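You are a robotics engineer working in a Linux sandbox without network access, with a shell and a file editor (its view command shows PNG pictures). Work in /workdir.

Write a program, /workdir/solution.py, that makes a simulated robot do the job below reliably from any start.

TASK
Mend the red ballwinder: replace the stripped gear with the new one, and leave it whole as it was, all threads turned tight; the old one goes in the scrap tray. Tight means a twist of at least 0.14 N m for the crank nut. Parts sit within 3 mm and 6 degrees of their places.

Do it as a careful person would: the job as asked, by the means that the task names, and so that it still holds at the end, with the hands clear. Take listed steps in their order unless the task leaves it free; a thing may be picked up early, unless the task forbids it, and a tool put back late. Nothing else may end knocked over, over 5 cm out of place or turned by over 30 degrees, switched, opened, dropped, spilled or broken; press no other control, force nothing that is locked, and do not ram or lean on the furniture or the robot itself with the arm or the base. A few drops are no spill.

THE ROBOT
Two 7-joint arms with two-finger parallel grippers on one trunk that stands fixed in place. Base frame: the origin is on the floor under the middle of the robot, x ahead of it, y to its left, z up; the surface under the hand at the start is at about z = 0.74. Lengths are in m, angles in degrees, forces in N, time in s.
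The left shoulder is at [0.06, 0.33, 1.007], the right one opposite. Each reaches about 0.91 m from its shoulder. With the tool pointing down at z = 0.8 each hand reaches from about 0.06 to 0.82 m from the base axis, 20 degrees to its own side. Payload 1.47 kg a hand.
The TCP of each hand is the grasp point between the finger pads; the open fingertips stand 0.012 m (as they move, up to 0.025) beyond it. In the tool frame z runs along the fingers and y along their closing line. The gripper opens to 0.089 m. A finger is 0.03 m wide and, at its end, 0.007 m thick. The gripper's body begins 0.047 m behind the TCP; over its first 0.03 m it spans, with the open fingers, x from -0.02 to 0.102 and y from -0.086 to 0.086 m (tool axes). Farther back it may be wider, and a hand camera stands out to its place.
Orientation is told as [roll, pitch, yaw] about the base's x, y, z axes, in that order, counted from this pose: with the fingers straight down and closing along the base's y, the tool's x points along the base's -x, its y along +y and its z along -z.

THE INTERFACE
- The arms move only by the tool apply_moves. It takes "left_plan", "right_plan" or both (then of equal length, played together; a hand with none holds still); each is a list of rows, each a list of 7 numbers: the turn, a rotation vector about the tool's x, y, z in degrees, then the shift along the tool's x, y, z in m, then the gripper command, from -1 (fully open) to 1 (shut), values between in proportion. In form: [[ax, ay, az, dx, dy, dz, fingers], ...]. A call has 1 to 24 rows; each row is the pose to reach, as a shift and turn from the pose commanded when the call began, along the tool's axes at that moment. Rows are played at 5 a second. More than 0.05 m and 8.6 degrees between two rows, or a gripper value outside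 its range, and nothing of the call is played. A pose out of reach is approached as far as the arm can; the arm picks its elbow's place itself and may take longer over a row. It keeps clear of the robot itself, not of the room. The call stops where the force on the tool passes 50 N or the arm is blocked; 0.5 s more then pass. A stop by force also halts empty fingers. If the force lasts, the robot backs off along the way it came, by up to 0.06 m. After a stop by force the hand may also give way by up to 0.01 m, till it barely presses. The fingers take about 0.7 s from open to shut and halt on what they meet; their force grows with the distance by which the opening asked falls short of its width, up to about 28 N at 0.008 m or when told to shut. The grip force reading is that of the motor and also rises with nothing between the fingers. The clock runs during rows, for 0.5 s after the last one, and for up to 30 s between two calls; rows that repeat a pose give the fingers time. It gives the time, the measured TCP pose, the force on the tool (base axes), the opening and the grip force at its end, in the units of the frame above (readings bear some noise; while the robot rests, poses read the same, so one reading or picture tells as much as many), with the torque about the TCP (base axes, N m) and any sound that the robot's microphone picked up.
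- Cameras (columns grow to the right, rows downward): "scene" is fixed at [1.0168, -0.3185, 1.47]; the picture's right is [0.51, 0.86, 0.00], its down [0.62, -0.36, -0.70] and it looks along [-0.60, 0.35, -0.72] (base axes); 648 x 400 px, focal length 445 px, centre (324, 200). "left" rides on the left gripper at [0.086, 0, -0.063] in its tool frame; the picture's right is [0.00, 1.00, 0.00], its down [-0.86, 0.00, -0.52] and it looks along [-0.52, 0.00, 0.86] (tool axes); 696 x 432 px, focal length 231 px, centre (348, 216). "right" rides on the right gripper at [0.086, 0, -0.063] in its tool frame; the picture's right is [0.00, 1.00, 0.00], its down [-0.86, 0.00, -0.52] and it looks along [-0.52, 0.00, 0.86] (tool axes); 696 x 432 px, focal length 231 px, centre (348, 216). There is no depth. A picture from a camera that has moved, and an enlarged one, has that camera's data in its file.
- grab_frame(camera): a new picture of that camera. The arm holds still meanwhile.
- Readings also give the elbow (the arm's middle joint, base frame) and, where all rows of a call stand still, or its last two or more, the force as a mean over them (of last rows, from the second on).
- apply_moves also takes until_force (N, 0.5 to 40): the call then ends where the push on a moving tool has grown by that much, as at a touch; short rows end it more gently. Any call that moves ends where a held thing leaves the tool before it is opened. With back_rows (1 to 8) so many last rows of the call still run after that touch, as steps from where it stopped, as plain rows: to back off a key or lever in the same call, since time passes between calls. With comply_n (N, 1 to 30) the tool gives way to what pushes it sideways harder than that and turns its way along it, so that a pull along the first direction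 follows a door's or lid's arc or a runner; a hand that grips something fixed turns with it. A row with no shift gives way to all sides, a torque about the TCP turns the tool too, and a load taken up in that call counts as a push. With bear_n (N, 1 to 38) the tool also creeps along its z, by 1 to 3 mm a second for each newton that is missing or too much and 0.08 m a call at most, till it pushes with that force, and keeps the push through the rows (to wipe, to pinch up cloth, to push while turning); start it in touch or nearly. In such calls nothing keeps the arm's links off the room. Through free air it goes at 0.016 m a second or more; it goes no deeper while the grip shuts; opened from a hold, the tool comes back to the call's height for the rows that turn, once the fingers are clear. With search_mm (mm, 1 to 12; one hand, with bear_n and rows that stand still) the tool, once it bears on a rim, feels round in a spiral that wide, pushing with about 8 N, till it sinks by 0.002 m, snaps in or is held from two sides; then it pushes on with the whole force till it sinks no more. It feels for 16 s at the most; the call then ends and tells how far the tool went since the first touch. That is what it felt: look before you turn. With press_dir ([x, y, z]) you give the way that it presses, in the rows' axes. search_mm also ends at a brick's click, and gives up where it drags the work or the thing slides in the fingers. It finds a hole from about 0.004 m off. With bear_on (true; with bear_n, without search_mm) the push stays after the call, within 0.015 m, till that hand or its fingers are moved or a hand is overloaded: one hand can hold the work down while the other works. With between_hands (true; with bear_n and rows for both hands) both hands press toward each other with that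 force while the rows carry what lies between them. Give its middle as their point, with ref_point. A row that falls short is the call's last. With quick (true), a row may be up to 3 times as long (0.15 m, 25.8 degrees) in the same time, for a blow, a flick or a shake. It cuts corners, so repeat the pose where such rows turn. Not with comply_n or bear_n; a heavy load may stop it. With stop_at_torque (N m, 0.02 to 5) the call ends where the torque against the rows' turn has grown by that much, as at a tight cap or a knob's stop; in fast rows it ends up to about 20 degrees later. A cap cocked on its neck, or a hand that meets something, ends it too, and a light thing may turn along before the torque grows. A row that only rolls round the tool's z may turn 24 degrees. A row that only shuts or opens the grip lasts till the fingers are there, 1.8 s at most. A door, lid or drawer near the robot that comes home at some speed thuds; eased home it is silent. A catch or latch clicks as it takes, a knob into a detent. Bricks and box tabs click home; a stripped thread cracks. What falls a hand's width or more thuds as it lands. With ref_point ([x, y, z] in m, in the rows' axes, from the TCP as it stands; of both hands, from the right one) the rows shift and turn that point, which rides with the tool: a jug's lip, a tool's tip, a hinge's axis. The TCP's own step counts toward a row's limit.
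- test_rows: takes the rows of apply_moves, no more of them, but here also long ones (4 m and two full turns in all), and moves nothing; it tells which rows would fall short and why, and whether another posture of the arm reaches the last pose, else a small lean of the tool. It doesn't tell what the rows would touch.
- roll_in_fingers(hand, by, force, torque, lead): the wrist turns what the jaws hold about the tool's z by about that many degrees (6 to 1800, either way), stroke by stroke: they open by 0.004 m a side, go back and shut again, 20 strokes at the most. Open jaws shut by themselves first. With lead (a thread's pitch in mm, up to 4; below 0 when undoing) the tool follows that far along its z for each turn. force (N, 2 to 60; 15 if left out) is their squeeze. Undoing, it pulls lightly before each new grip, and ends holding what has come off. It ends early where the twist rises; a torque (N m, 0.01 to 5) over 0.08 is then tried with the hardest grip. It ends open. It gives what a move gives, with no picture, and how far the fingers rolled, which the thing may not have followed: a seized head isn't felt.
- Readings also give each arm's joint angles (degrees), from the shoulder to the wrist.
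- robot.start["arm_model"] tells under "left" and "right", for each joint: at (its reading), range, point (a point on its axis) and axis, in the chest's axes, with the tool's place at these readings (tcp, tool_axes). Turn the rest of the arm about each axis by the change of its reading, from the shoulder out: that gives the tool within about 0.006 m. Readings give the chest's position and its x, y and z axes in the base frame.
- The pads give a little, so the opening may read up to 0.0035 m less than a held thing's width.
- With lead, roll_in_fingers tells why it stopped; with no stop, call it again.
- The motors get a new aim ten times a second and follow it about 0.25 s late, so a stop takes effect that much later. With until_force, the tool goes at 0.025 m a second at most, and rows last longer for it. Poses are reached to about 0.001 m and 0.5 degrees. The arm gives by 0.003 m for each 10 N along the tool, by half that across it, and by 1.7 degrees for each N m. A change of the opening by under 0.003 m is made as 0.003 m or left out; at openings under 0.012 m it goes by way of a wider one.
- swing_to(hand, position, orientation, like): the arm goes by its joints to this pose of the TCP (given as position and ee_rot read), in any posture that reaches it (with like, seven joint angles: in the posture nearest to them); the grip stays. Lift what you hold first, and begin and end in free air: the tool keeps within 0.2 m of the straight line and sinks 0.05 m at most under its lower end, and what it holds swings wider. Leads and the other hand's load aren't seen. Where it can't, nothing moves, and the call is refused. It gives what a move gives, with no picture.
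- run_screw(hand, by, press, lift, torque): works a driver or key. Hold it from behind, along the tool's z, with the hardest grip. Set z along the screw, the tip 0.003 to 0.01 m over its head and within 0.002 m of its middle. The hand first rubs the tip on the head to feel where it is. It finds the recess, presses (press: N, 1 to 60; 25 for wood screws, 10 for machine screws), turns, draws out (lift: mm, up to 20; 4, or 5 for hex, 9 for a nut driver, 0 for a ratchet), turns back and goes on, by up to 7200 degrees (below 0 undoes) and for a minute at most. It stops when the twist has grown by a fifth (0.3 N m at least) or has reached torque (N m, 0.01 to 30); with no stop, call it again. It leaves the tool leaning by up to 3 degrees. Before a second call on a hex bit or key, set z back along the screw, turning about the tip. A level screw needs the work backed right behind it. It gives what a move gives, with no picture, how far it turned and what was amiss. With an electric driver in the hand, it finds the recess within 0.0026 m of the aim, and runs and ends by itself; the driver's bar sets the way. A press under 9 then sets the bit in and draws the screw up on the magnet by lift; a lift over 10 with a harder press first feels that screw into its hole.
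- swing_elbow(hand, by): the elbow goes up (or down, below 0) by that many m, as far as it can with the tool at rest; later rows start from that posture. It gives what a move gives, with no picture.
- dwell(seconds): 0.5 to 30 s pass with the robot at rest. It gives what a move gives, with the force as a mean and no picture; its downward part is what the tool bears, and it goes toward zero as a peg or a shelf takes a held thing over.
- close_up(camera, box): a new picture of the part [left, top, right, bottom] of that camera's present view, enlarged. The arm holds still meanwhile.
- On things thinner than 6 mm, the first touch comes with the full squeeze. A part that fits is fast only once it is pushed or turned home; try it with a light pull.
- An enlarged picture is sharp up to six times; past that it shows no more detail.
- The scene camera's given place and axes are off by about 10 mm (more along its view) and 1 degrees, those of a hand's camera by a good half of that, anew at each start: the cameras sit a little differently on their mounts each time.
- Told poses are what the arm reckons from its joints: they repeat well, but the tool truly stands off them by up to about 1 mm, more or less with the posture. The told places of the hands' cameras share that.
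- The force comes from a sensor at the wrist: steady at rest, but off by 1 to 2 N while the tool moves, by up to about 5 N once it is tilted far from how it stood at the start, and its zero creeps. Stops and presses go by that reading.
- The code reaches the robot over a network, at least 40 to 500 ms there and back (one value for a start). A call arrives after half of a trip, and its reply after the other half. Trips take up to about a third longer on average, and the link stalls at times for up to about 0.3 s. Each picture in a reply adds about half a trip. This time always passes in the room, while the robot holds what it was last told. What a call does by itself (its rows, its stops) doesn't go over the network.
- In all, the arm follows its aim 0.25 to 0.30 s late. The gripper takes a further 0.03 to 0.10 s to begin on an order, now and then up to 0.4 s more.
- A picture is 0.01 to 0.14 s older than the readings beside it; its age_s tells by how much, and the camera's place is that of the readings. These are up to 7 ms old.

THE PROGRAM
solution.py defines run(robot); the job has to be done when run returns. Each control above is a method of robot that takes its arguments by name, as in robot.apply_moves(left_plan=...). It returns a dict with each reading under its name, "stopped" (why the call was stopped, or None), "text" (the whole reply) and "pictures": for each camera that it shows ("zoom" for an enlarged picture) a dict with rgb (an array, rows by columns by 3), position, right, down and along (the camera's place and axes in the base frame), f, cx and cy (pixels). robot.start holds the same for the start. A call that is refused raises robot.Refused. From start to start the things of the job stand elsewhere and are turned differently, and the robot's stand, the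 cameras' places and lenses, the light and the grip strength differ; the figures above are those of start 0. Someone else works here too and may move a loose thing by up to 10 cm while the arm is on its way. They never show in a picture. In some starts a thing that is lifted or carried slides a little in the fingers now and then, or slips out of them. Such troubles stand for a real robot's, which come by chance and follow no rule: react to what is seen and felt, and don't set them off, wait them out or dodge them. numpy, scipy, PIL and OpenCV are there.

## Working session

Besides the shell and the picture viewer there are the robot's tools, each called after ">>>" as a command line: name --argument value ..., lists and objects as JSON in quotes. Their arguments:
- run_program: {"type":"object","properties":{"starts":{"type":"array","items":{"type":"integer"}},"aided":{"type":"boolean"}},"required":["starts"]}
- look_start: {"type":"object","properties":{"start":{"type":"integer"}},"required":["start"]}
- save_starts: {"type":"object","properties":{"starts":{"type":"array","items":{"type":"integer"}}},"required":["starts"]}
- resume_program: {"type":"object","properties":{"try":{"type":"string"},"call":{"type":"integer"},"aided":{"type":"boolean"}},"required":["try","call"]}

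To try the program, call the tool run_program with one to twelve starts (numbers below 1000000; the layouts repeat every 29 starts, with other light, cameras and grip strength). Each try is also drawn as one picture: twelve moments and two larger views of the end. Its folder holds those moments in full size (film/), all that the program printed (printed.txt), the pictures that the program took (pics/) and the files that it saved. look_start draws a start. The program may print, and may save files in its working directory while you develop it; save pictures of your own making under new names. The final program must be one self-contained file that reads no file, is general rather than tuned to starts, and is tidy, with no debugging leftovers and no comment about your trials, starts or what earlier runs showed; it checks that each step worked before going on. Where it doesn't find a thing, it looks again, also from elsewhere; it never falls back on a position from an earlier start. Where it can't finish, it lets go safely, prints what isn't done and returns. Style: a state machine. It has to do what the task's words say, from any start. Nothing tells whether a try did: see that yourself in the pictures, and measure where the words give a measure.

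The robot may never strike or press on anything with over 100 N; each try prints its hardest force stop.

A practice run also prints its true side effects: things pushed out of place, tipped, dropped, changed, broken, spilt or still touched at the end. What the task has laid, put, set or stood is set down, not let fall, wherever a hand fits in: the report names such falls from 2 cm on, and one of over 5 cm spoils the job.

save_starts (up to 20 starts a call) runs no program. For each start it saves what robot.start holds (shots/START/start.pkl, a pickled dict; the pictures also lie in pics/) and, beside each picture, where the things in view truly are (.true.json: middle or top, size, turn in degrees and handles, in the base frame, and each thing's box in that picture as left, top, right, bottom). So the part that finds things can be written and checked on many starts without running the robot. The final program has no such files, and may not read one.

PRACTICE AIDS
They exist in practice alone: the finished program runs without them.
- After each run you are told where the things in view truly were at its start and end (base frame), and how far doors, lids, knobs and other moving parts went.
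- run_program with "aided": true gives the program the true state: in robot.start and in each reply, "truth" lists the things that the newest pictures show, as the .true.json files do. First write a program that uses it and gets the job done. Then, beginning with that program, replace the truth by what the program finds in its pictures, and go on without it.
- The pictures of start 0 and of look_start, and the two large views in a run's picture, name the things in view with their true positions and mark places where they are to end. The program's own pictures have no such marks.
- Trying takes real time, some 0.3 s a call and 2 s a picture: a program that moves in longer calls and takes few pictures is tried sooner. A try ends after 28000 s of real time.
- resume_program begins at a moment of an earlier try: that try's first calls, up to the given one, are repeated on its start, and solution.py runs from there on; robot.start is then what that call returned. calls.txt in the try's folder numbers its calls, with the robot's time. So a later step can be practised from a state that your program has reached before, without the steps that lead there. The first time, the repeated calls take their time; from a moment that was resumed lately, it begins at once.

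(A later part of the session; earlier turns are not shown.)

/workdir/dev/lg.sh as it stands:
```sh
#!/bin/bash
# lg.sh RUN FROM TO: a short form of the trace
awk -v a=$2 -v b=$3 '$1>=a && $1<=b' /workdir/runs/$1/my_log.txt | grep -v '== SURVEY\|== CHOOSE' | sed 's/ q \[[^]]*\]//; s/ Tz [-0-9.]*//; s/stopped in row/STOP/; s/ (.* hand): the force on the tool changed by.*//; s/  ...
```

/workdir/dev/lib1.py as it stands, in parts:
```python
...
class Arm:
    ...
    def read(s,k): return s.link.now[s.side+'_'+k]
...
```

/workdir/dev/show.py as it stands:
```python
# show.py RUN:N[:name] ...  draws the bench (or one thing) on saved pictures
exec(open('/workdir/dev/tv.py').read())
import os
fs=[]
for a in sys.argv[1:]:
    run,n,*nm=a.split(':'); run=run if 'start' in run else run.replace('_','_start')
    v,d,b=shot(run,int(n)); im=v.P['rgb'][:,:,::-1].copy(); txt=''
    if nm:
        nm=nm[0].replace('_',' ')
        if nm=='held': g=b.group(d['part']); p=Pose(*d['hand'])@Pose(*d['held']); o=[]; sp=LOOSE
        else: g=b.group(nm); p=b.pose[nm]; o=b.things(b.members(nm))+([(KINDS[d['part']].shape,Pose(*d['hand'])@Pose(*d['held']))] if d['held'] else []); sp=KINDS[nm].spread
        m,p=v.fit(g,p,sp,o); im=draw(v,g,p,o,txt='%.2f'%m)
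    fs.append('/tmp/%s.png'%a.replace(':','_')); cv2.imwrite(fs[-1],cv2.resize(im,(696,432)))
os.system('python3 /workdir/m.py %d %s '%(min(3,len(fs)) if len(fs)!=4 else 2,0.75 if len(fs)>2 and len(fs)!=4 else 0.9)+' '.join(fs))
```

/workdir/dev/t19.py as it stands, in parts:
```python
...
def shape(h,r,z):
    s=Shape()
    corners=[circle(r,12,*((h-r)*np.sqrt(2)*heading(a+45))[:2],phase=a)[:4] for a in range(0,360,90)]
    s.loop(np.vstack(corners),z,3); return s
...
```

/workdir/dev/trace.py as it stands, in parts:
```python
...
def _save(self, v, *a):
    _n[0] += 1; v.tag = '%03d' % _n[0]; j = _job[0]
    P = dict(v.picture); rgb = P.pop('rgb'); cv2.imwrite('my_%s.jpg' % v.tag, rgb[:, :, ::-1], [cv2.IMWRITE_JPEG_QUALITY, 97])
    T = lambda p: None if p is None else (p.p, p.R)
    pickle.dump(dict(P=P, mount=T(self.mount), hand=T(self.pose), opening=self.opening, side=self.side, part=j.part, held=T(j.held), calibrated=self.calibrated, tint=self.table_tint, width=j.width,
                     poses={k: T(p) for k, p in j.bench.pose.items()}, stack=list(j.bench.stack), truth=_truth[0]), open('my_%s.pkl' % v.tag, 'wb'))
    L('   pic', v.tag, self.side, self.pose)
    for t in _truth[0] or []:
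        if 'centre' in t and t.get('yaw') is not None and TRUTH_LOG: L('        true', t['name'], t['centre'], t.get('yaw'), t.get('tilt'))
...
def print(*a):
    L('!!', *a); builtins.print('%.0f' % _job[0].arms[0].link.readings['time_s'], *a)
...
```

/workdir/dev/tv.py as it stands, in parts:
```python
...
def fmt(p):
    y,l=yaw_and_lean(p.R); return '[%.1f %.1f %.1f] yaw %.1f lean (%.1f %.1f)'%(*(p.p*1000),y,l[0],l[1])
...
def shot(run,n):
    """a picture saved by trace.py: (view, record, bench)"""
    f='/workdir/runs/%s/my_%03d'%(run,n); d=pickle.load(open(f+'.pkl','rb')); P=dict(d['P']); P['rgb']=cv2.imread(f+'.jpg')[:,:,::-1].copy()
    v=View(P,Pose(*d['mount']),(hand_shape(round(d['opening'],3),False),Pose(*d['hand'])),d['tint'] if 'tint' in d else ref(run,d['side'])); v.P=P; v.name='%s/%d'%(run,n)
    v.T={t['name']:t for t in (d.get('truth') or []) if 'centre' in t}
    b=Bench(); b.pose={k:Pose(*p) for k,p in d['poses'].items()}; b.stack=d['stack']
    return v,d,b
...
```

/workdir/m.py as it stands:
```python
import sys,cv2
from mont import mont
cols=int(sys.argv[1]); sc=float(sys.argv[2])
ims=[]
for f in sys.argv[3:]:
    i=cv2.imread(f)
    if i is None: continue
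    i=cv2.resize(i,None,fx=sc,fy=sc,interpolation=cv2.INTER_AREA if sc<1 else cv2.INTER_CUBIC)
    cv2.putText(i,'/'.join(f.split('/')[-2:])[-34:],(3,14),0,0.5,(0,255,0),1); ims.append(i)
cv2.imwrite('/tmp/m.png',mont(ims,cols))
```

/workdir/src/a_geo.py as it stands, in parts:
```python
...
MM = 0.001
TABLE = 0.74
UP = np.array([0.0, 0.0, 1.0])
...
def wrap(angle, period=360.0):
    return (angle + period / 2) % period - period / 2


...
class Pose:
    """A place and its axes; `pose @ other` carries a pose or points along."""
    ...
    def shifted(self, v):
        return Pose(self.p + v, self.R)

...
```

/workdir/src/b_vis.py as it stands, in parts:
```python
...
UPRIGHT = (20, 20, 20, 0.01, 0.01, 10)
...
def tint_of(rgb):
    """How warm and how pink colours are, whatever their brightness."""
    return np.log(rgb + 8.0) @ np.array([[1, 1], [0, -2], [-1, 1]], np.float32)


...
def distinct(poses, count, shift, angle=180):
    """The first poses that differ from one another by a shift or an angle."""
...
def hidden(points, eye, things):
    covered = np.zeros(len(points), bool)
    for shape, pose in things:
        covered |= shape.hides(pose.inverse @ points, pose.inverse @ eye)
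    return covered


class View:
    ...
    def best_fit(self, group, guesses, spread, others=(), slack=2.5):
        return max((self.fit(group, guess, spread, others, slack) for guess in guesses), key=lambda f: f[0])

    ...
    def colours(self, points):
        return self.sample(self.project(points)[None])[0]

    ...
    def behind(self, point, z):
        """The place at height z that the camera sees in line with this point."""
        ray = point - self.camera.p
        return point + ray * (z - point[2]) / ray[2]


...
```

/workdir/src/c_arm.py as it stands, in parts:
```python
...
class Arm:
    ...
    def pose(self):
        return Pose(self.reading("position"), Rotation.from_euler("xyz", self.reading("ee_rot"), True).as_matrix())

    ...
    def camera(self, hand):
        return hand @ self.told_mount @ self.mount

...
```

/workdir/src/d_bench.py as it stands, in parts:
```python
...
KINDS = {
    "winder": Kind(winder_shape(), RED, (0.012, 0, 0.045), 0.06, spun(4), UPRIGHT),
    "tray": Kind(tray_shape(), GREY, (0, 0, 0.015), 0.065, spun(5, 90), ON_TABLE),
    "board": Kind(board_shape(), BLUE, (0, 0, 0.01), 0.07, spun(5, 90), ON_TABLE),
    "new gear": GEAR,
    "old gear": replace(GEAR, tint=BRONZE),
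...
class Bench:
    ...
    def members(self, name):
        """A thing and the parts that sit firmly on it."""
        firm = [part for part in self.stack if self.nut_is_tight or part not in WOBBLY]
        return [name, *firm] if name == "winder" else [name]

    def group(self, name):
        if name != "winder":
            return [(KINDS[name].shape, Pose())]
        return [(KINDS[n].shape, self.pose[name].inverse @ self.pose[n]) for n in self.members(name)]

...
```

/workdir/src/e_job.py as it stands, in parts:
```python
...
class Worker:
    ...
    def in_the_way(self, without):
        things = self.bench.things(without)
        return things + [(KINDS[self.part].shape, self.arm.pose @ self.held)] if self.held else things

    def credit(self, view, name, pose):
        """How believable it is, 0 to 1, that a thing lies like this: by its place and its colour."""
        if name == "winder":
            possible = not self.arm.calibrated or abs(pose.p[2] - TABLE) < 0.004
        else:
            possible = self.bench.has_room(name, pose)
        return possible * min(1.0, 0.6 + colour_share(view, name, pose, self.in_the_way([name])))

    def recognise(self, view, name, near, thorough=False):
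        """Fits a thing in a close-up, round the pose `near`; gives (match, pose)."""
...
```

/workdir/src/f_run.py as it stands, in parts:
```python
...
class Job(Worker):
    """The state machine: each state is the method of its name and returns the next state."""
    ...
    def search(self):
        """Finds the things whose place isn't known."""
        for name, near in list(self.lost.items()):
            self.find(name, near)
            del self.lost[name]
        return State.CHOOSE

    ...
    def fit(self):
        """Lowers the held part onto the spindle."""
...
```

>>> run_program --starts '[101,102,103,104,105,106,107,108,109,110,111,112]'

```text
start 101: the program ran to its end; ended at 958 s after 315 calls; force stops 0; side effects: none; picture: runs/017_start101/film.png
truly, at the start (base frame, m): ballwinder base middle [0.623, 0.103, 0.798], turned 83.0 degrees; new gear middle [0.578, 0.311, 0.762], turned -83.0 degrees; gear guard middle [0.619, 0.068, 0.78], turned 83.0 degrees; ballwinder crank middle [0.637, 0.056, 0.81], turned 83.0 degrees; crank nut middle [0.618, 0.058, 0.81], turned 83.0 degrees; stripped gear middle [0.618, 0.058, 0.779], turned 83.0 degrees; scrap tray top [0.688, -0.1, 0.744], turned 77.0 degrees
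truly, at the end (base frame, m): ballwinder base middle [0.623, 0.103, 0.798], turned 83.0 degrees; new gear middle [0.617, 0.058, 0.779], turned -97.0 degrees; gear guard middle [0.619, 0.067, 0.78], turned 83.0 degrees; ballwinder crank middle [0.636, 0.055, 0.81], turned 81.0 degrees; crank nut middle [0.617, 0.058, 0.81], turned 150.0 degrees; stripped gear middle [0.688, -0.1, 0.76], turned 63.0 degrees; scrap tray top [0.688, -0.1, 0.744], turned 77.0 degrees; repair board middle [0.655, 0.294, 0.751], turned 106.0 degrees
77 SURVEY: the winder isn't where it was
958 Done: the new gear is in, the nut is tight and the old gear is in the tray.

start 102: the program ran to its end; ended at 794 s after 292 calls; force stops 0; side effects: none; picture: runs/017_start102/film.png
truly, at the start (base frame, m): ballwinder base middle [0.612, 0.003, 0.798], turned 58.0 degrees; new gear middle [0.627, 0.281, 0.765], turned -145.0 degrees; gear guard middle [0.593, -0.027, 0.78], turned 58.0 degrees; ballwinder crank middle [0.604, -0.045, 0.81], turned 58.0 degrees; crank nut middle [0.588, -0.035, 0.81], turned 58.0 degrees; stripped gear middle [0.588, -0.035, 0.779], turned 58.0 degrees; scrap tray top [0.687, -0.219, 0.744], turned 81.0 degrees
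truly, at the end (base frame, m): ballwinder base middle [0.612, 0.003, 0.798], turned 58.0 degrees; new gear middle [0.587, -0.035, 0.779], turned 179.0 degrees; gear guard middle [0.593, -0.028, 0.78], turned 58.0 degrees; ballwinder crank middle [0.603, -0.045, 0.81], turned 58.0 degrees; crank nut middle [0.588, -0.035, 0.81], turned 102.0 degrees; stripped gear middle [0.689, -0.222, 0.76], turned 37.0 degrees; scrap tray top [0.687, -0.219, 0.744], turned 81.0 degrees; repair board middle [0.64, 0.247, 0.751], turned 96.0 degrees; small yellow t-shirt middle [0.664, -0.425, 0.751], its own corners (two of the hem, then the upper outer ends) [[0.636, -0.316, 0.754], [0.712, -0.316, 0.748], [0.731, -0.395, 0.749], [0.599, -0.396, 0.751]], the middle of its top edge [0.659, -0.314, 0.75], 27% lying open
328 PICK: the winder isn't where it was
794 Done: the new gear is in, the nut is tight and the old gear is in the tray.

start 103: the program ran to its end; ended at 884 s after 290 calls; force stops 0; side effects: none; picture: runs/017_start103/film.png
truly, at the start (base frame, m): ballwinder base middle [0.654, 0.066, 0.798], turned -3.0 degrees; new gear middle [0.71, 0.211, 0.765], turned 76.0 degrees; gear guard middle [0.619, 0.068, 0.78], turned -3.0 degrees; ballwinder crank middle [0.608, 0.05, 0.81], turned -3.0 degrees; crank nut middle [0.609, 0.069, 0.81], turned -3.0 degrees; stripped gear middle [0.609, 0.069, 0.779], turned -3.0 degrees; scrap tray top [0.727, -0.221, 0.744], turned 106.0 degrees; scrap tray middle [0.727, -0.221, 0.75], turned 106.0 degrees
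truly, at the end (base frame, m): ballwinder base middle [0.653, 0.066, 0.798], turned -3.0 degrees; new gear middle [0.609, 0.069, 0.779], turned 57.0 degrees; gear guard middle [0.618, 0.069, 0.78], turned -3.0 degrees; ballwinder crank middle [0.607, 0.05, 0.81], turned -4.0 degrees; crank nut middle [0.608, 0.069, 0.81], turned -139.0 degrees; stripped gear middle [0.728, -0.218, 0.76], turned -37.0 degrees; scrap tray top [0.727, -0.221, 0.744], turned 106.0 degrees
884 Done: the new gear is in, the nut is tight and the old gear is in the tray.

start 104: the program ran to its end; ended at 476 s after 205 calls; force stops 0; side effects: none; picture: runs/017_start104/film.png
truly, at the start (base frame, m): ballwinder base middle [0.638, 0.027, 0.798], turned -108.0 degrees; new gear middle [0.737, -0.269, 0.765], turned -159.0 degrees; gear guard middle [0.649, 0.061, 0.78], turned -108.0 degrees; ballwinder crank middle [0.634, 0.076, 0.81], turned -108.0 degrees; crank nut middle [0.652, 0.07, 0.81], turned -108.0 degrees; scrap tray top [0.689, 0.234, 0.744], turned -80.0 degrees; scrap tray middle [0.689, 0.234, 0.75], turned -80.0 degrees; small yellow t-shirt middle [0.63, 0.44, 0.751], its own corners (two of the hem, then the upper outer ends) [[0.671, 0.335, 0.754], [0.596, 0.326, 0.748], [0.567, 0.402, 0.749], [0.698, 0.419, 0.751]], the middle of its top edge [0.649, 0.33, 0.75], 27% lying open; bead organiser red lid middle [0.319, -0.545, 0.786], turned to -0.0 degrees (shut 0.0, open 110.0); repair board middle [0.744, -0.223, 0.751], turned -93.0 degrees
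truly, at the end (base frame, m): ballwinder base middle [0.638, 0.027, 0.798], turned -108.0 degrees; new gear middle [0.737, -0.269, 0.765], turned -159.0 degrees; gear guard middle [0.649, 0.061, 0.78], turned -108.0 degrees; ballwinder crank middle [0.634, 0.076, 0.81], turned -108.0 degrees; crank nut middle [0.652, 0.07, 0.81], turned -108.0 degrees; scrap tray top [0.689, 0.234, 0.744], turned -80.0 degrees; bead organiser red lid middle [0.319, -0.545, 0.786], turned to -0.0 degrees (shut 0.0, open 110.0); bead organiser orange lid middle [0.279, -0.55, 0.786], turned to -0.0 degrees (shut 0.0, open 110.0); bead organiser yellow lid middle [0.24, -0.554, 0.786], turned to -0.0 degrees (shut 0.0, open 110.0); bead organiser green lid middle [0.2, -0.559, 0.786], turned to -0.0 degrees (shut 0.0, open 110.0); bead organiser middle [0.22, -0.559, 0.772], turned -173.0 degrees; bead organiser blue lid middle [0.161, -0.564, 0.786], turned to -0.0 degrees (shut 0.0, open 110.0); small yellow t-shirt middle [0.63, 0.44, 0.751], its own corners (two of the hem, then the upper outer ends) [[0.671, 0.335, 0.754], [0.596, 0.326, 0.748], [0.567, 0.402, 0.749], [0.698, 0.419, 0.751]], the middle of its top edge [0.649, 0.33, 0.75], 27% lying open; bead organiser purple lid middle [0.122, -0.568, 0.786], turned to -0.0 degrees (shut 0.0, open 110.0)
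truly, parts that move: bead organiser red lid turns from 0 (shut) to 110 (open) degrees: -0 at the start, -0 to -0 on the way, -0 at the end; bead organiser orange lid turns from 0 (shut) to 110 (open) degrees: -0 at the start, -0 to -0 on the way, -0 at the end; bead organiser yellow lid turns from 0 (shut) to 110 (open) degrees: -0 at the start, -0 to -0 on the way, -0 at the end; bead organiser green lid turns from 0 (shut) to 110 (open) degrees: -0 at the start, -0 to -0 on the way, -0 at the end; bead organiser blue lid turns from 0 (shut) to 110 (open) degrees: -0 at the start, -0 to -0 on the way, -0 at the end; bead organiser purple lid turns from 0 (shut) to 110 (open) degrees: -0 at the start, -0 to -0 on the way, -0 at the end
22 SURVEY: the winder isn't where it was
99 SURVEY: the winder isn't where it was
118 SURVEY: the winder isn't where it was
137 SURVEY: the winder isn't where it was
157 SURVEY: the winder isn't where it was
176 SURVEY: the winder isn't where it was
195 SURVEY: the winder isn't where it was
216 SURVEY: the winder isn't where it was
236 SURVEY: the winder isn't where it was
257 SURVEY: the winder isn't where it was
278 SURVEY: the winder isn't where it was
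304 SURVEY: the winder isn't where it was
316 SURVEY: the winder isn't where it was
334 SURVEY: the winder isn't where it was
354 SURVEY: the winder isn't where it was
373 SURVEY: the winder isn't where it was
394 SURVEY: the winder isn't where it was
413 SURVEY: the winder isn't where it was
431 SURVEY: the winder isn't where it was
451 SURVEY: the winder isn't where it was
470 SURVEY: the winder isn't where it was
470 Not done: the new gear isn't fitted; the old gear isn't in the tray

start 105: the program ran to its end; ended at 843 s after 305 calls; force stops 0; side effects: none; picture: runs/017_start105/film.png
truly, at the start (base frame, m): ballwinder base middle [0.576, 0.027, 0.798], turned 75.0 degrees; new gear middle [0.613, 0.23, 0.765], turned -10.0 degrees; gear guard middle [0.567, -0.007, 0.78], turned 75.0 degrees; ballwinder crank middle [0.583, -0.021, 0.81], turned 75.0 degrees; crank nut middle [0.565, -0.017, 0.81], turned 75.0 degrees; stripped gear middle [0.565, -0.017, 0.779], turned 75.0 degrees; scrap tray top [0.691, -0.218, 0.744], turned 102.0 degrees; repair board middle [0.655, 0.235, 0.751], turned 95.0 degrees; scrap tray middle [0.691, -0.218, 0.75], turned 102.0 degrees
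truly, at the end (base frame, m): ballwinder base middle [0.576, 0.027, 0.798], turned 75.0 degrees; new gear middle [0.563, -0.016, 0.779], turned -45.0 degrees; gear guard middle [0.567, -0.007, 0.78], turned 75.0 degrees; ballwinder crank middle [0.582, -0.021, 0.81], turned 74.0 degrees; crank nut middle [0.564, -0.017, 0.81], turned -142.0 degrees; stripped gear middle [0.692, -0.219, 0.76], turned 56.0 degrees; scrap tray top [0.691, -0.218, 0.744], turned 102.0 degrees; repair board middle [0.655, 0.235, 0.751], turned 95.0 degrees
843 Done: the new gear is in, the nut is tight and the old gear is in the tray.

start 106: the program ran to its end; ended at 997 s after 344 calls; force stops 0; side effects: none; picture: runs/017_start106/film.png
truly, at the start (base frame, m): ballwinder base middle [0.694, -0.054, 0.798], turned -8.0 degrees; new gear middle [0.687, 0.155, 0.765], turned 138.0 degrees; gear guard middle [0.659, -0.049, 0.78], turned -8.0 degrees; ballwinder crank middle [0.647, -0.067, 0.81], turned -8.0 degrees; crank nut middle [0.65, -0.048, 0.81], turned -8.0 degrees; stripped gear middle [0.65, -0.048, 0.779], turned -8.0 degrees; scrap tray top [0.644, -0.279, 0.744], turned 101.0 degrees; scrap tray middle [0.644, -0.279, 0.75], turned 101.0 degrees; repair board middle [0.64, 0.152, 0.751], turned 73.0 degrees
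truly, at the end (base frame, m): ballwinder base middle [0.694, -0.054, 0.798], turned -7.0 degrees; new gear middle [0.649, -0.048, 0.779], turned 112.0 degrees; gear guard middle [0.658, -0.05, 0.78], turned -8.0 degrees; ballwinder crank middle [0.646, -0.067, 0.81], turned -9.0 degrees; crank nut middle [0.649, -0.048, 0.81], turned 36.0 degrees; stripped gear middle [0.643, -0.278, 0.76], turned -29.0 degrees; scrap tray top [0.644, -0.279, 0.744], turned 101.0 degrees; scrap tray middle [0.644, -0.279, 0.75], turned 101.0 degrees; small yellow t-shirt middle [0.645, -0.498, 0.751], its own corners (two of the hem, then the upper outer ends) [[0.62, -0.389, 0.754], [0.696, -0.391, 0.748], [0.713, -0.47, 0.749], [0.581, -0.468, 0.751]], the middle of its top edge [0.643, -0.387, 0.75], 27% lying open
550 FIT: the left hand was stopped: stopped in row 14 (left hand): the held thing left the tool; the commanded pose is now the measured one
647 FIT: the right hand was stopped: stopped in row 8 (right hand): the held thing left the tool; the commanded pose is now the measured one
675 PICK: the guard slipped out of the fingers
997 Done: the new gear is in, the nut is tight and the old gear is in the tray.

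start 107: the program ran to its end; ended at 928 s after 380 calls; force stops 0; side effects: none; picture: runs/017_start107/film.png
truly, at the start (base frame, m): ballwinder base middle [0.525, 0.001, 0.798], turned 81.0 degrees; new gear middle [0.698, 0.235, 0.764], turned -77.0 degrees; gear guard middle [0.519, -0.034, 0.78], turned 81.0 degrees; ballwinder crank middle [0.536, -0.047, 0.81], turned 81.0 degrees; crank nut middle [0.517, -0.044, 0.81], turned 81.0 degrees; scrap tray top [0.639, -0.198, 0.744], turned 82.0 degrees; scrap tray middle [0.639, -0.198, 0.75], turned 82.0 degrees
truly, at the end (base frame, m): ballwinder base middle [0.524, 0.001, 0.798], turned 80.0 degrees; gear guard middle [0.518, -0.035, 0.78], turned 80.0 degrees; ballwinder crank middle [0.534, -0.047, 0.81], turned 78.0 degrees; crank nut middle [0.516, -0.044, 0.81], turned 161.0 degrees; stripped gear middle [0.639, -0.196, 0.76], turned 59.0 degrees; scrap tray top [0.639, -0.198, 0.744], turned 82.0 degrees; repair board middle [0.637, 0.247, 0.751], turned 81.0 degrees; small yellow t-shirt middle [0.66, -0.436, 0.751], its own corners (two of the hem, then the upper outer ends) [[0.633, -0.327, 0.754], [0.709, -0.328, 0.748], [0.727, -0.406, 0.749], [0.595, -0.407, 0.751]], the middle of its top edge [0.656, -0.325, 0.75], 27% lying open
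699 TIGHTEN: the nut isn't where it was
928 Done: the new gear is in, the nut is tight and the old gear is in the tray.

start 108: the program ran to its end; ended at 1031 s after 348 calls; force stops 0; side effects: none; picture: runs/017_start108/film.png
truly, at the start (base frame, m): ballwinder base middle [0.678, 0.01, 0.798], turned 63.0 degrees; new gear middle [0.648, 0.241, 0.765], turned -97.0 degrees; gear guard middle [0.662, -0.021, 0.78], turned 63.0 degrees; ballwinder crank middle [0.674, -0.039, 0.81], turned 63.0 degrees; crank nut middle [0.657, -0.03, 0.81], turned 63.0 degrees; scrap tray top [0.611, -0.21, 0.744], turned 82.0 degrees; repair board middle [0.6, 0.24, 0.751], turned 71.0 degrees; scrap tray middle [0.611, -0.21, 0.75], turned 82.0 degrees
truly, at the end (base frame, m): ballwinder base middle [0.678, 0.01, 0.798], turned 63.0 degrees; new gear middle [0.657, -0.03, 0.779], turned -120.0 degrees; gear guard middle [0.662, -0.021, 0.78], turned 63.0 degrees; ballwinder crank middle [0.674, -0.039, 0.81], turned 62.0 degrees; crank nut middle [0.657, -0.03, 0.81], turned 122.0 degrees; stripped gear middle [0.612, -0.212, 0.76], turned 44.0 degrees; scrap tray top [0.611, -0.21, 0.744], turned 82.0 degrees; repair board middle [0.6, 0.24, 0.751], turned 71.0 degrees; scrap tray middle [0.611, -0.21, 0.75], turned 82.0 degrees; small yellow t-shirt middle [0.646, -0.458, 0.751], its own corners (two of the hem, then the upper outer ends) [[0.616, -0.35, 0.754], [0.691, -0.349, 0.748], [0.712, -0.426, 0.749], [0.58, -0.43, 0.751]], the middle of its top edge [0.638, -0.347, 0.75], 27% lying open
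619 PICK: the guard slipped out of the fingers
656 FIT: the left hand was stopped: stopped in row 12 (left hand): the held thing left the tool; the commanded pose is now the measured one
838 TIGHTEN: the winder has moved under the hand
1031 Done: the new gear is in, the nut is tight and the old gear is in the tray.

start 109: the program ran to its end; ended at 1017 s after 313 calls; force stops 0; side effects: none; picture: runs/017_start109/film.png
truly, at the start (base frame, m): ballwinder base middle [0.603, -0.064, 0.798], turned 48.0 degrees; new gear middle [0.727, 0.128, 0.765], turned -134.0 degrees; gear guard middle [0.58, -0.09, 0.78], turned 48.0 degrees; ballwinder crank middle [0.588, -0.11, 0.81], turned 48.0 degrees; crank nut middle [0.574, -0.097, 0.81], turned 48.0 degrees; stripped gear middle [0.574, -0.097, 0.779], turned 48.0 degrees; scrap tray top [0.74, -0.258, 0.744], turned 90.0 degrees; repair board middle [0.713, 0.181, 0.751], turned 79.0 degrees; scrap tray middle [0.74, -0.258, 0.75], turned 90.0 degrees
truly, at the end (base frame, m): ballwinder base middle [0.603, -0.064, 0.798], turned 48.0 degrees; new gear middle [0.573, -0.097, 0.779], turned -132.0 degrees; gear guard middle [0.579, -0.09, 0.78], turned 48.0 degrees; ballwinder crank middle [0.586, -0.11, 0.81], turned 45.0 degrees; crank nut middle [0.573, -0.097, 0.81], turned 123.0 degrees; stripped gear middle [0.74, -0.257, 0.76], turned 28.0 degrees; scrap tray top [0.74, -0.258, 0.744], turned 90.0 degrees
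78 SURVEY: the winder isn't where it was
487 UNSCREW: the nut is caught on something
1017 Done: the new gear is in, the nut is tight and the old gear is in the tray.

start 110: the program ran to its end; ended at 857 s after 323 calls; force stops 0; side effects: none; picture: runs/017_start110/film.png
truly, at the start (base frame, m): ballwinder base middle [0.588, 0.096, 0.798], turned 8.0 degrees; new gear middle [0.746, 0.302, 0.765], turned 155.0 degrees; gear guard middle [0.553, 0.092, 0.78], turned 8.0 degrees; ballwinder crank middle [0.546, 0.071, 0.81], turned 8.0 degrees; crank nut middle [0.543, 0.09, 0.81], turned 8.0 degrees; stripped gear middle [0.543, 0.09, 0.779], turned 8.0 degrees; scrap tray top [0.688, -0.223, 0.744], turned 88.0 degrees; repair board middle [0.7, 0.263, 0.751], turned 78.0 degrees; scrap tray middle [0.688, -0.223, 0.75], turned 88.0 degrees
truly, at the end (base frame, m): ballwinder base middle [0.587, 0.097, 0.798], turned 8.0 degrees; new gear middle [0.543, 0.091, 0.779], turned 129.0 degrees; gear guard middle [0.552, 0.092, 0.78], turned 8.0 degrees; ballwinder crank middle [0.546, 0.072, 0.81], turned 8.0 degrees; crank nut middle [0.543, 0.09, 0.81], turned 179.0 degrees; stripped gear middle [0.687, -0.223, 0.76], turned -33.0 degrees; scrap tray top [0.688, -0.223, 0.744], turned 88.0 degrees; small yellow t-shirt middle [0.677, -0.425, 0.751], its own corners (two of the hem, then the upper outer ends) [[0.657, -0.314, 0.754], [0.732, -0.32, 0.748], [0.746, -0.399, 0.749], [0.614, -0.392, 0.751]], the middle of its top edge [0.68, -0.314, 0.75], 27% lying open
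17 SURVEY: the left hand was stopped: the hand fell short
334 PUT_DOWN: the left hand was stopped: the hand fell short
337 PUT_DOWN: the left hand was stopped: the hand fell short
536 PICK: the guard slipped out of the fingers
600 FIT: the right hand was stopped: stopped in row 8 (right hand): the held thing left the tool; the commanded pose is now the measured one
857 Done: the new gear is in, the nut is tight and the old gear is in the tray.

start 111: the program ran to its end; ended at 931 s after 293 calls; force stops 0; side effects: none; picture: runs/017_start111/film.png
truly, at the start (base frame, m): ballwinder base middle [0.661, -0.031, 0.798], turned 79.0 degrees; new gear middle [0.69, 0.292, 0.765], turned 0.0 degrees; gear guard middle [0.655, -0.066, 0.78], turned 79.0 degrees; ballwinder crank middle [0.672, -0.079, 0.81], turned 79.0 degrees; crank nut middle [0.653, -0.076, 0.81], turned 79.0 degrees; stripped gear middle [0.653, -0.076, 0.779], turned 79.0 degrees; scrap tray top [0.672, -0.209, 0.744], turned 85.0 degrees; scrap tray middle [0.672, -0.209, 0.75], turned 85.0 degrees; small yellow t-shirt middle [0.652, -0.443, 0.751], its own corners (two of the hem, then the upper outer ends) [[0.636, -0.332, 0.754], [0.711, -0.339, 0.748], [0.722, -0.419, 0.749], [0.591, -0.408, 0.751]], the middle of its top edge [0.658, -0.332, 0.75], 27% lying open
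truly, at the end (base frame, m): ballwinder base middle [0.661, -0.032, 0.798], turned 79.0 degrees; new gear middle [0.652, -0.076, 0.779], turned -41.0 degrees; gear guard middle [0.655, -0.066, 0.78], turned 79.0 degrees; ballwinder crank middle [0.671, -0.08, 0.81], turned 77.0 degrees; crank nut middle [0.652, -0.076, 0.81], turned 101.0 degrees; stripped gear middle [0.673, -0.206, 0.76], turned 58.0 degrees; scrap tray top [0.672, -0.209, 0.744], turned 85.0 degrees; small yellow t-shirt middle [0.652, -0.443, 0.751], its own corners (two of the hem, then the upper outer ends) [[0.636, -0.332, 0.754], [0.711, -0.339, 0.748], [0.722, -0.419, 0.749], [0.591, -0.408, 0.751]], the middle of its top edge [0.658, -0.332, 0.75], 27% lying open
931 Done: the new gear is in, the nut is tight and the old gear is in the tray.

start 112: the program ran to its end; ended at 842 s after 282 calls; force stops 0; side effects: none; picture: runs/017_start112/film.png
truly, at the start (base frame, m): ballwinder base middle [0.548, -0.087, 0.798], turned 142.0 degrees; new gear middle [0.696, 0.181, 0.763], turned -94.0 degrees; gear guard middle [0.576, -0.108, 0.78], turned 142.0 degrees; ballwinder crank middle [0.595, -0.1, 0.81], turned 142.0 degrees; crank nut middle [0.583, -0.115, 0.81], turned 142.0 degrees; stripped gear middle [0.584, -0.114, 0.779], turned 142.0 degrees; scrap tray top [0.668, -0.271, 0.744], turned 101.0 degrees; repair board middle [0.632, 0.18, 0.751], turned 80.0 degrees; scrap tray middle [0.668, -0.271, 0.75], turned 101.0 degrees
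truly, at the end (base frame, m): ballwinder base middle [0.548, -0.087, 0.798], turned 142.0 degrees; new gear middle [0.583, -0.115, 0.779], turned -98.0 degrees; gear guard middle [0.576, -0.109, 0.78], turned 142.0 degrees; ballwinder crank middle [0.595, -0.1, 0.81], turned 141.0 degrees; crank nut middle [0.584, -0.115, 0.81], turned -100.0 degrees; stripped gear middle [0.671, -0.271, 0.76], turned 122.0 degrees; scrap tray top [0.668, -0.271, 0.744], turned 101.0 degrees; small yellow t-shirt middle [0.643, -0.518, 0.751], its own corners (two of the hem, then the upper outer ends) [[0.617, -0.408, 0.754], [0.693, -0.411, 0.748], [0.71, -0.489, 0.749], [0.578, -0.488, 0.751]], the middle of its top edge [0.64, -0.407, 0.75], 27% lying open; scrap tray middle [0.668, -0.271, 0.75], turned 101.0 degrees
65 SURVEY: the winder isn't where it was
842 Done: the new gear is in, the nut is tight and the old gear is in the tray.
```

```bash
cd /workdir && for s in 104 101 109 112; do echo $s; dev/lg.sh 017_start$s 0 120 | grep 'recognise ... winder\|mount' | awk '{ if ($2=="recognise") printf "%s:%s ", $3,$6; else printf "\n%s\n",$0}' | grep -v '^$'; done; dev/lg.sh 017_start102 300 335 150 | grep -v apply; python3 dev/show.py 017_104:5:winder 017_104:24:winder 017_104:29:winder 017_101:20:winder 017_109:20:winder 017_112:17:winder
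```

```text
104
002:0.759 003:0.758 004:0.722 005:0.000 007:0.753 008:0.572 009:0.736 010:0.763 011:0.735 
 50.0 mount error mm 0.160
 50.0 mount left [ 4.65 -0.64 1.5 ] [ 0.28 -0.02 0.19] [652.4 69.8 740.0] yaw -108.5 lean (0.0 0.0)
022:0.539 023:0.000 025:0.761 026:0.000 028:0.000 030:0.769 031:0.000 
101
002:0.762 003:0.725 004:0.725 005:0.678 006:0.704 
 28.1 mount error mm 0.123
 28.1 mount left [-0.08 0.9 -6.65] [-0.65 -0.04 0.26] [617.9 58.5 740.0] yaw 83.2 lean (0.0 0.0)
015:0.760 016:0.760 017:0.753 018:0.000 020:0.735 021:0.758 022:0.721 023:0.700 024:0.759 
 109.5 mount error mm 0.155
 109.5 mount right [ 4.34 -4.54 3.24] [ 0.24 0.28 -0.47] [617.8 57.6 740.0] yaw 83.1 lean (0.0 0.0)
109
002:0.782 003:0.748 004:0.730 005:0.748 006:0.795 
 28.7 mount error mm 0.118
 28.7 mount left [-2.07 -1.36 -2.23] [0.01 0.31 0.21] [574.0 -97.3 740.0] yaw 48.5 lean (0.0 0.0)
018:0.743 019:0.732 020:0.692 021:0.472 023:0.675 024:0.752 025:0.696 026:0.717 027:0.737 
 109.8 mount error mm 0.153
 109.8 mount right [ 4.34 -1.93 -8.46] [0.24 0.19 0.14] [573.5 -97.9 740.0] yaw 48.5 lean (0.0 0.0)
112
002:0.679 003:0.690 004:0.729 005:0.628 006:0.661 
 28.1 mount error mm 0.214
 28.1 mount left [ 1.05 0.19 -3.17] [0.78 0.23 0.05] [583.6 -114.7 740.0] yaw 142.0 lean (0.0 0.0)
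015:0.747 016:0.707 017:0.000 019:0.664 020:0.700 021:0.685 022:0.673 023:0.718 
 96.0 mount error mm 0.246
 96.0 mount right [-1.16 4.78 8.57] [-0.26 -0.37 0.11] [583.5 -115.0 740.0] yaw 142.0 lean (0.0 0.0)
026:0.823 
 303.4 pic 036 left [458.9 -21.0 789.7] yaw -106.8 lean (-0.9 -1.1)
 303.4 fit 036 nut 18 0.757
 303.4 held True nut [-1.4 0.1 -30.2] yaw 44.8 lean (-1.2 0.2)
 310.9 pic 037 left [457.8 -20.3 820.8] yaw -106.8 lean (-0.9 -1.1)
 310.9 recognise 037 nut () 0.744 [460.2 -20.6 740.0] yaw -62.0 lean (0.0 -0.2)
 310.9 == PICK crank ['old gear', 'guard', 'crank']
 310.9 grip right [590.1 -35.9 815.4] yaw -32.0 lean (2.8 4.3) held [0.0 0.0 -28.1] yaw 90.0 lean (0.0 0.0) w 0.032 -> table left 0
 320.0 swing l 0 [379.5 359.7 1076.4] yaw 55.4 lean (-0.2 -0.1) w 38.4 F [-0.4, -0.2, -0.3] 
 322.7 swing r 0 [594.4 -39.3 959.8] yaw -30.3 lean (-0.1 -0.2) w 88.8 F [-0.5, 0.7, -0.2] 
 327.6 pic 038 right [593.2 -37.9 865.7] yaw -31.7 lean (3.0 4.6)
 327.6 recognise 038 winder () 0.479 [597.4 -17.9 740.2] yaw -122.3 lean (-0.0 -0.0)
 327.6 !! PICK: the winder isn't where it was
 327.6 == RECOVER crank ['old gear', 'guard', 'crank']
 330.3 == SEARCH crank ['old gear', 'guard', 'crank']
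 333.7 pic 039 right [587.5 -33.9 959.9] yaw -30.9 lean (0.2 0.1)
 333.7 pic 040 right [587.5 -33.9 959.9] yaw -30.9 lean (0.2 0.1)
 333.7 recognise 040 winder (False,) 0.807 [587.6 -34.6 740.4] yaw 57.6 lean (-0.0 -0.0)
 333.7 == PICK crank ['old gear', 'guard', 'crank']
 333.7 grip right [589.0 -35.6 815.6] yaw -32.0 lean (2.8 4.3) held [0.0 0.0 -28.1] yaw 90.0 lean (0.0 0.0) w 0.032 -> table left 0
```

```bash
cd /workdir && python3 dev/show.py 017_104:5:winder 017_104:23:winder 017_104:26:winder 017_101:18:winder 017_109:21:winder 017_102:38:winder
```

```text
(no output)
```

View /tmp/m.png

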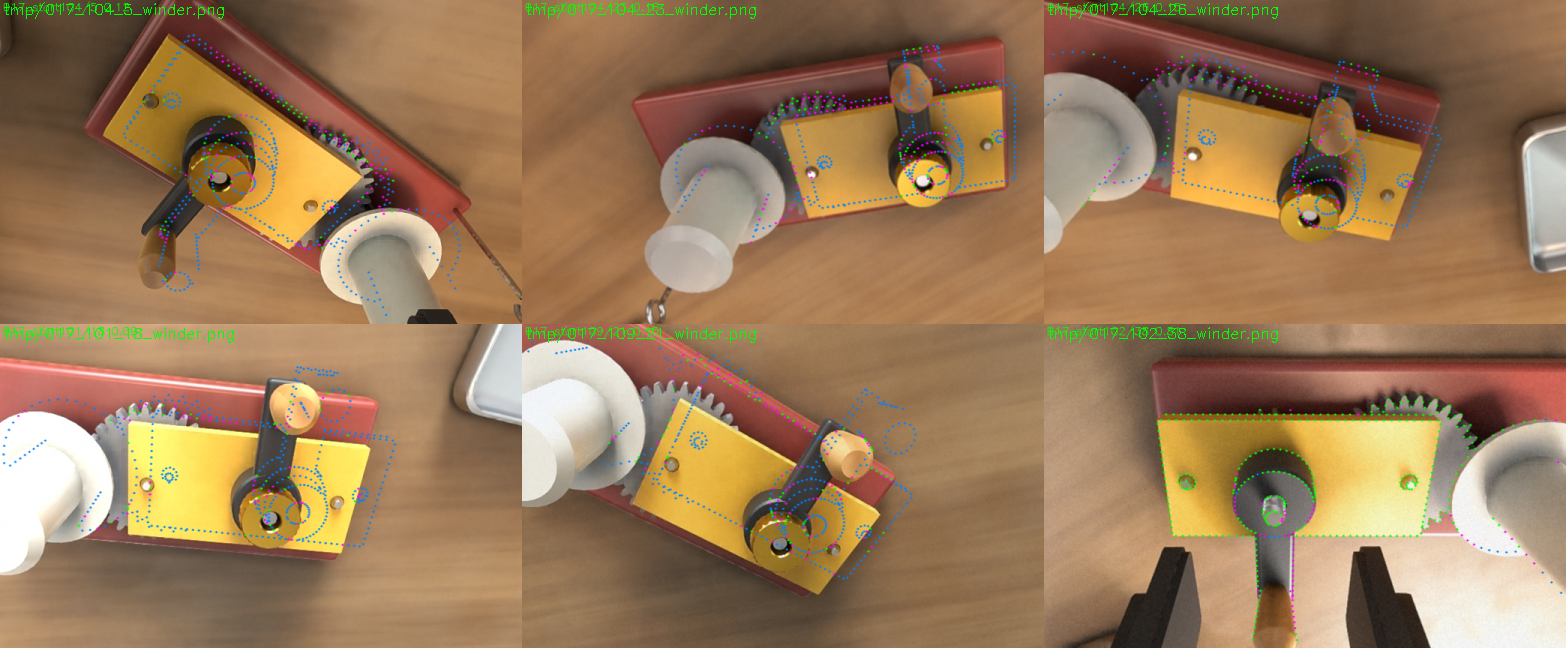

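```bash
cd /workdir && cat >> dev/tv.py <<'E'
class FakeArm: pass
def worker(run,n):
    v,d,b=shot(run,n); w=Job.__new__(Job); w.bench=b; w.part=d['part']; w.held=d['held'] and Pose(*d['held']); w.width=d.get('width',0)
    a=w.arm=FakeArm(); a.calibrated=d['calibrated']; a.pose=Pose(*d['hand']); a.opening=d['opening']; a.view=lambda *x: v
    b.nut_is_tight=d.get('tight',d['part'] is None)
    return w,v,d,b
E
sed -i 's/width=j.width,/width=j.width, tight=j.bench.nut_is_tight,/' dev/trace.py
cat > /tmp/t.py <<'E'
exec(open('/workdir/dev/tv.py').read())
w,v,d,b=worker('017_start102',38); p=b.pose['winder']; k=KINDS['winder']
m,q=v.fit(b.group('winder'),p,UPRIGHT,w.in_the_way(b.members('winder'))); print(m,fmt(q),w.credit(v,'winder',q),v.table_tint)
print((tint_of(v.colours(q@k.shape.core))-v.table_tint).T.round(2), hidden(q@k.shape.core,v.camera.p,w.in_the_way(['winder']))*1)
for r,n in ((104,5),(104,23),(104,26),(101,18),(109,21),(112,17)):
    w,v,d,b=worker('017_start%d'%r,n); p=b.pose['winder']; print(r,n,fmt(p),end=': ')
    for z in range(-18,19,6):
        near=Pose(v.behind(p.p,TABLE+z*MM),p.R); m,q=w.recognise(v,'winder',near); print('%d:%.2f/%.0f'%(z,m,q.p[2]*1000-740),end=' ')
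    print()
E
python3 /tmp/t.py
```

```text
0.3317141125423548 [589.1 -35.7 740.2] yaw 57.8 lean (-0.0 0.0) 1.0 [ 0.4652 -0.0369]
[[ 0.44  0.11  0.5   0.12  0.66  0.14  0.64  0.17  0.32  0.14 -0.42  0.18 -0.41  0.18  0.09  0.09  0.28  0.06  0.08  0.04 -0.03 -0.   -0.13  0.   -0.2   0.05 -0.23
   0.07]
 [-0.54  0.48 -0.55  0.5  -0.6   0.46 -0.56  0.5  -0.23  0.46  0.06  0.43  0.04  0.33 -0.2   0.3  -0.39  0.2  -0.34  0.19 -0.3   0.19 -0.26  0.19 -0.21  0.21 -0.19
   0.23]] [1 0 1 0 1 0 1 0 1 0 1 0 1 0 1 0 1 0 1 0 1 0 1 0 1 0 1 0]
104 5 [652.8 64.7 742.8] yaw -108.3 lean (-0.0 -0.0): -18:0.00/-22 -12:0.76/3 -6:0.76/3 0:0.76/3 6:0.76/3 12:0.00/14 18:0.00/18 
104 23 [652.4 69.8 740.0] yaw -108.5 lean (0.0 0.0): -18:0.00/-21 -12:0.00/-15 -6:0.54/4 0:0.54/4 6:0.54/4 12:0.00/9 18:0.00/22 
104 26 [648.1 72.2 744.6] yaw -108.3 lean (-0.0 0.0): -18:0.00/-17 -12:0.00/-17 -6:0.00/-2 0:0.00/-2 6:0.00/7 12:0.00/11 18:0.00/21 
101 18 [618.5 51.4 745.4] yaw 82.6 lean (-0.0 -0.0): -18:0.00/-18 -12:0.00/-13 -6:0.00/-6 0:0.00/-1 6:0.00/1 12:0.66/5 18:0.00/17 
109 21 [576.0 -106.4 734.3] yaw 48.6 lean (-0.0 -0.0): -18:0.00/-16 -12:0.00/-10 -6:0.00/-6 0:0.47/-6 6:0.00/6 12:0.00/12 18:0.00/16 
112 17 [577.2 -107.1 745.1] yaw 142.3 lean (-0.0 0.0): -18:0.00/-17 -12:0.00/-9 -6:0.00/-5 0:0.00/-4 6:0.00/7 12:0.67/5 18:0.00/17 
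```

```bash
cd /workdir && cat > /tmp/t.py <<'E'
exec(open('/workdir/dev/tv.py').read())
k=KINDS['winder']
for r,n in ((102,38),(104,5),(104,23),(104,26),(101,18),(109,21),(112,17)):
    w,v,d,b=worker('017_start%d'%r,n); p=b.pose['winder']; g=b.group('winder'); o=w.in_the_way(b.members('winder'))
    mt,t=v.best_fit(g,[p.shifted(np.array([x,y,0])*MM) for x in range(-12,13,3) for y in range(-12,13,3)],UPRIGHT,o,3.5); mt,t=v.fit(g,t,UPRIGHT,o)
    print(r,n,'true %.2f'%mt,fmt(t),'off',((t.p-p.p)*1000).round(1))
    centre=p@k.middle-k.middle[2]*UP
    F=v.search(g,k.tint,k.rests,centre,.025,k.radius/32)
    for q in distinct(F,2,.006,12):
        m,f=v.fit(g,q,UPRIGHT,o,3.5); mid=q@k.middle
        print('    ',((v.behind(mid,(t@k.middle)[2])-t@k.middle)*1000).round(1)[:2],'%.1f'%wrap(q.yaw-t.yaw),'-> %.2f'%m,((f.p-t.p)*1000).round(1), '%.2f'%v.fit(g,q,UPRIGHT,o,6)[0], end='')
    print()
E
python3 /tmp/t.py
```

```text
102 38 true 0.84 [586.9 -34.4 740.2] yaw 57.7 lean (-0.0 -0.0) off [-1.8  0.5 -0.1]
     [0.  1.3] -1.7 -> 0.84 [-0.  0.  0.] 0.84     [-3.7  3.2] 10.3 -> 0.20 [-2.2  1.9  0. ] 0.18
104 5 true 0.76 [650.1 74.4 742.6] yaw -108.4 lean (0.0 -0.0) off [-2.8  9.7 -0.2]
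     [-4.8 -0.4] 0.4 -> 0.37 [-1.   0.4  3. ] 0.76     [ 0.8 -0.4] -7.6 -> 0.23 [ 0.7 -1.4 -2.5] 0.54
104 23 true 0.71 [652.8 63.3 744.1] yaw -108.2 lean (-0.0 -0.0) off [ 0.4 -6.5  4.1]
     [-2.2  1.6] 0.2 -> 0.70 [-0. -0. -0.] 0.71     [-4.   1.6] -11.8 -> 0.30 [ 0.5 -0.1 -1.6] 0.30
104 26 true 0.68 [655.2 64.2 744.2] yaw -108.2 lean (-0.0 -0.0) off [ 7.1 -8.  -0.3]
     [-3.2  0.5] 0.2 -> 0.33 [-3.5  1.2  0.2] 0.68     [-5.1  2.3] -11.8 -> 0.24 [-5.1  1.3  6.3] 0.24
101 18 true 0.70 [614.6 62.6 745.2] yaw 82.5 lean (0.0 -0.0) off [-3.9 11.2 -0.2]
     [-3.7  0. ] -2.5 -> 0.31 [-2.8  0.3  0.6] 0.70     [0.1 0. ] 9.5 -> 0.30 [1.5 0.1 3. ] 0.35
109 21 true 0.71 [568.2 -91.1 734.3] yaw 48.5 lean (-0.0 -0.0) off [-7.7 15.2 -0. ]
     [-1.7  1.6] -0.5 -> 0.71 [-0.  0. -0.] 0.71     [-5.4 -2.1] 179.5 -> 0.34 [12.9 14.6 -0.1] 0.34
112 17 true 0.67 [588.8 -106.7 744.8] yaw 142.2 lean (-0.0 -0.0) off [11.6  0.4 -0.3]
     [-2.3 -2.3] -2.2 -> 0.31 [-2.  -2.8 -0.1] 0.67     [-22.9  14.6] -178.2 -> 0.11 [-42.3  29.3   1.9] 0.12
```

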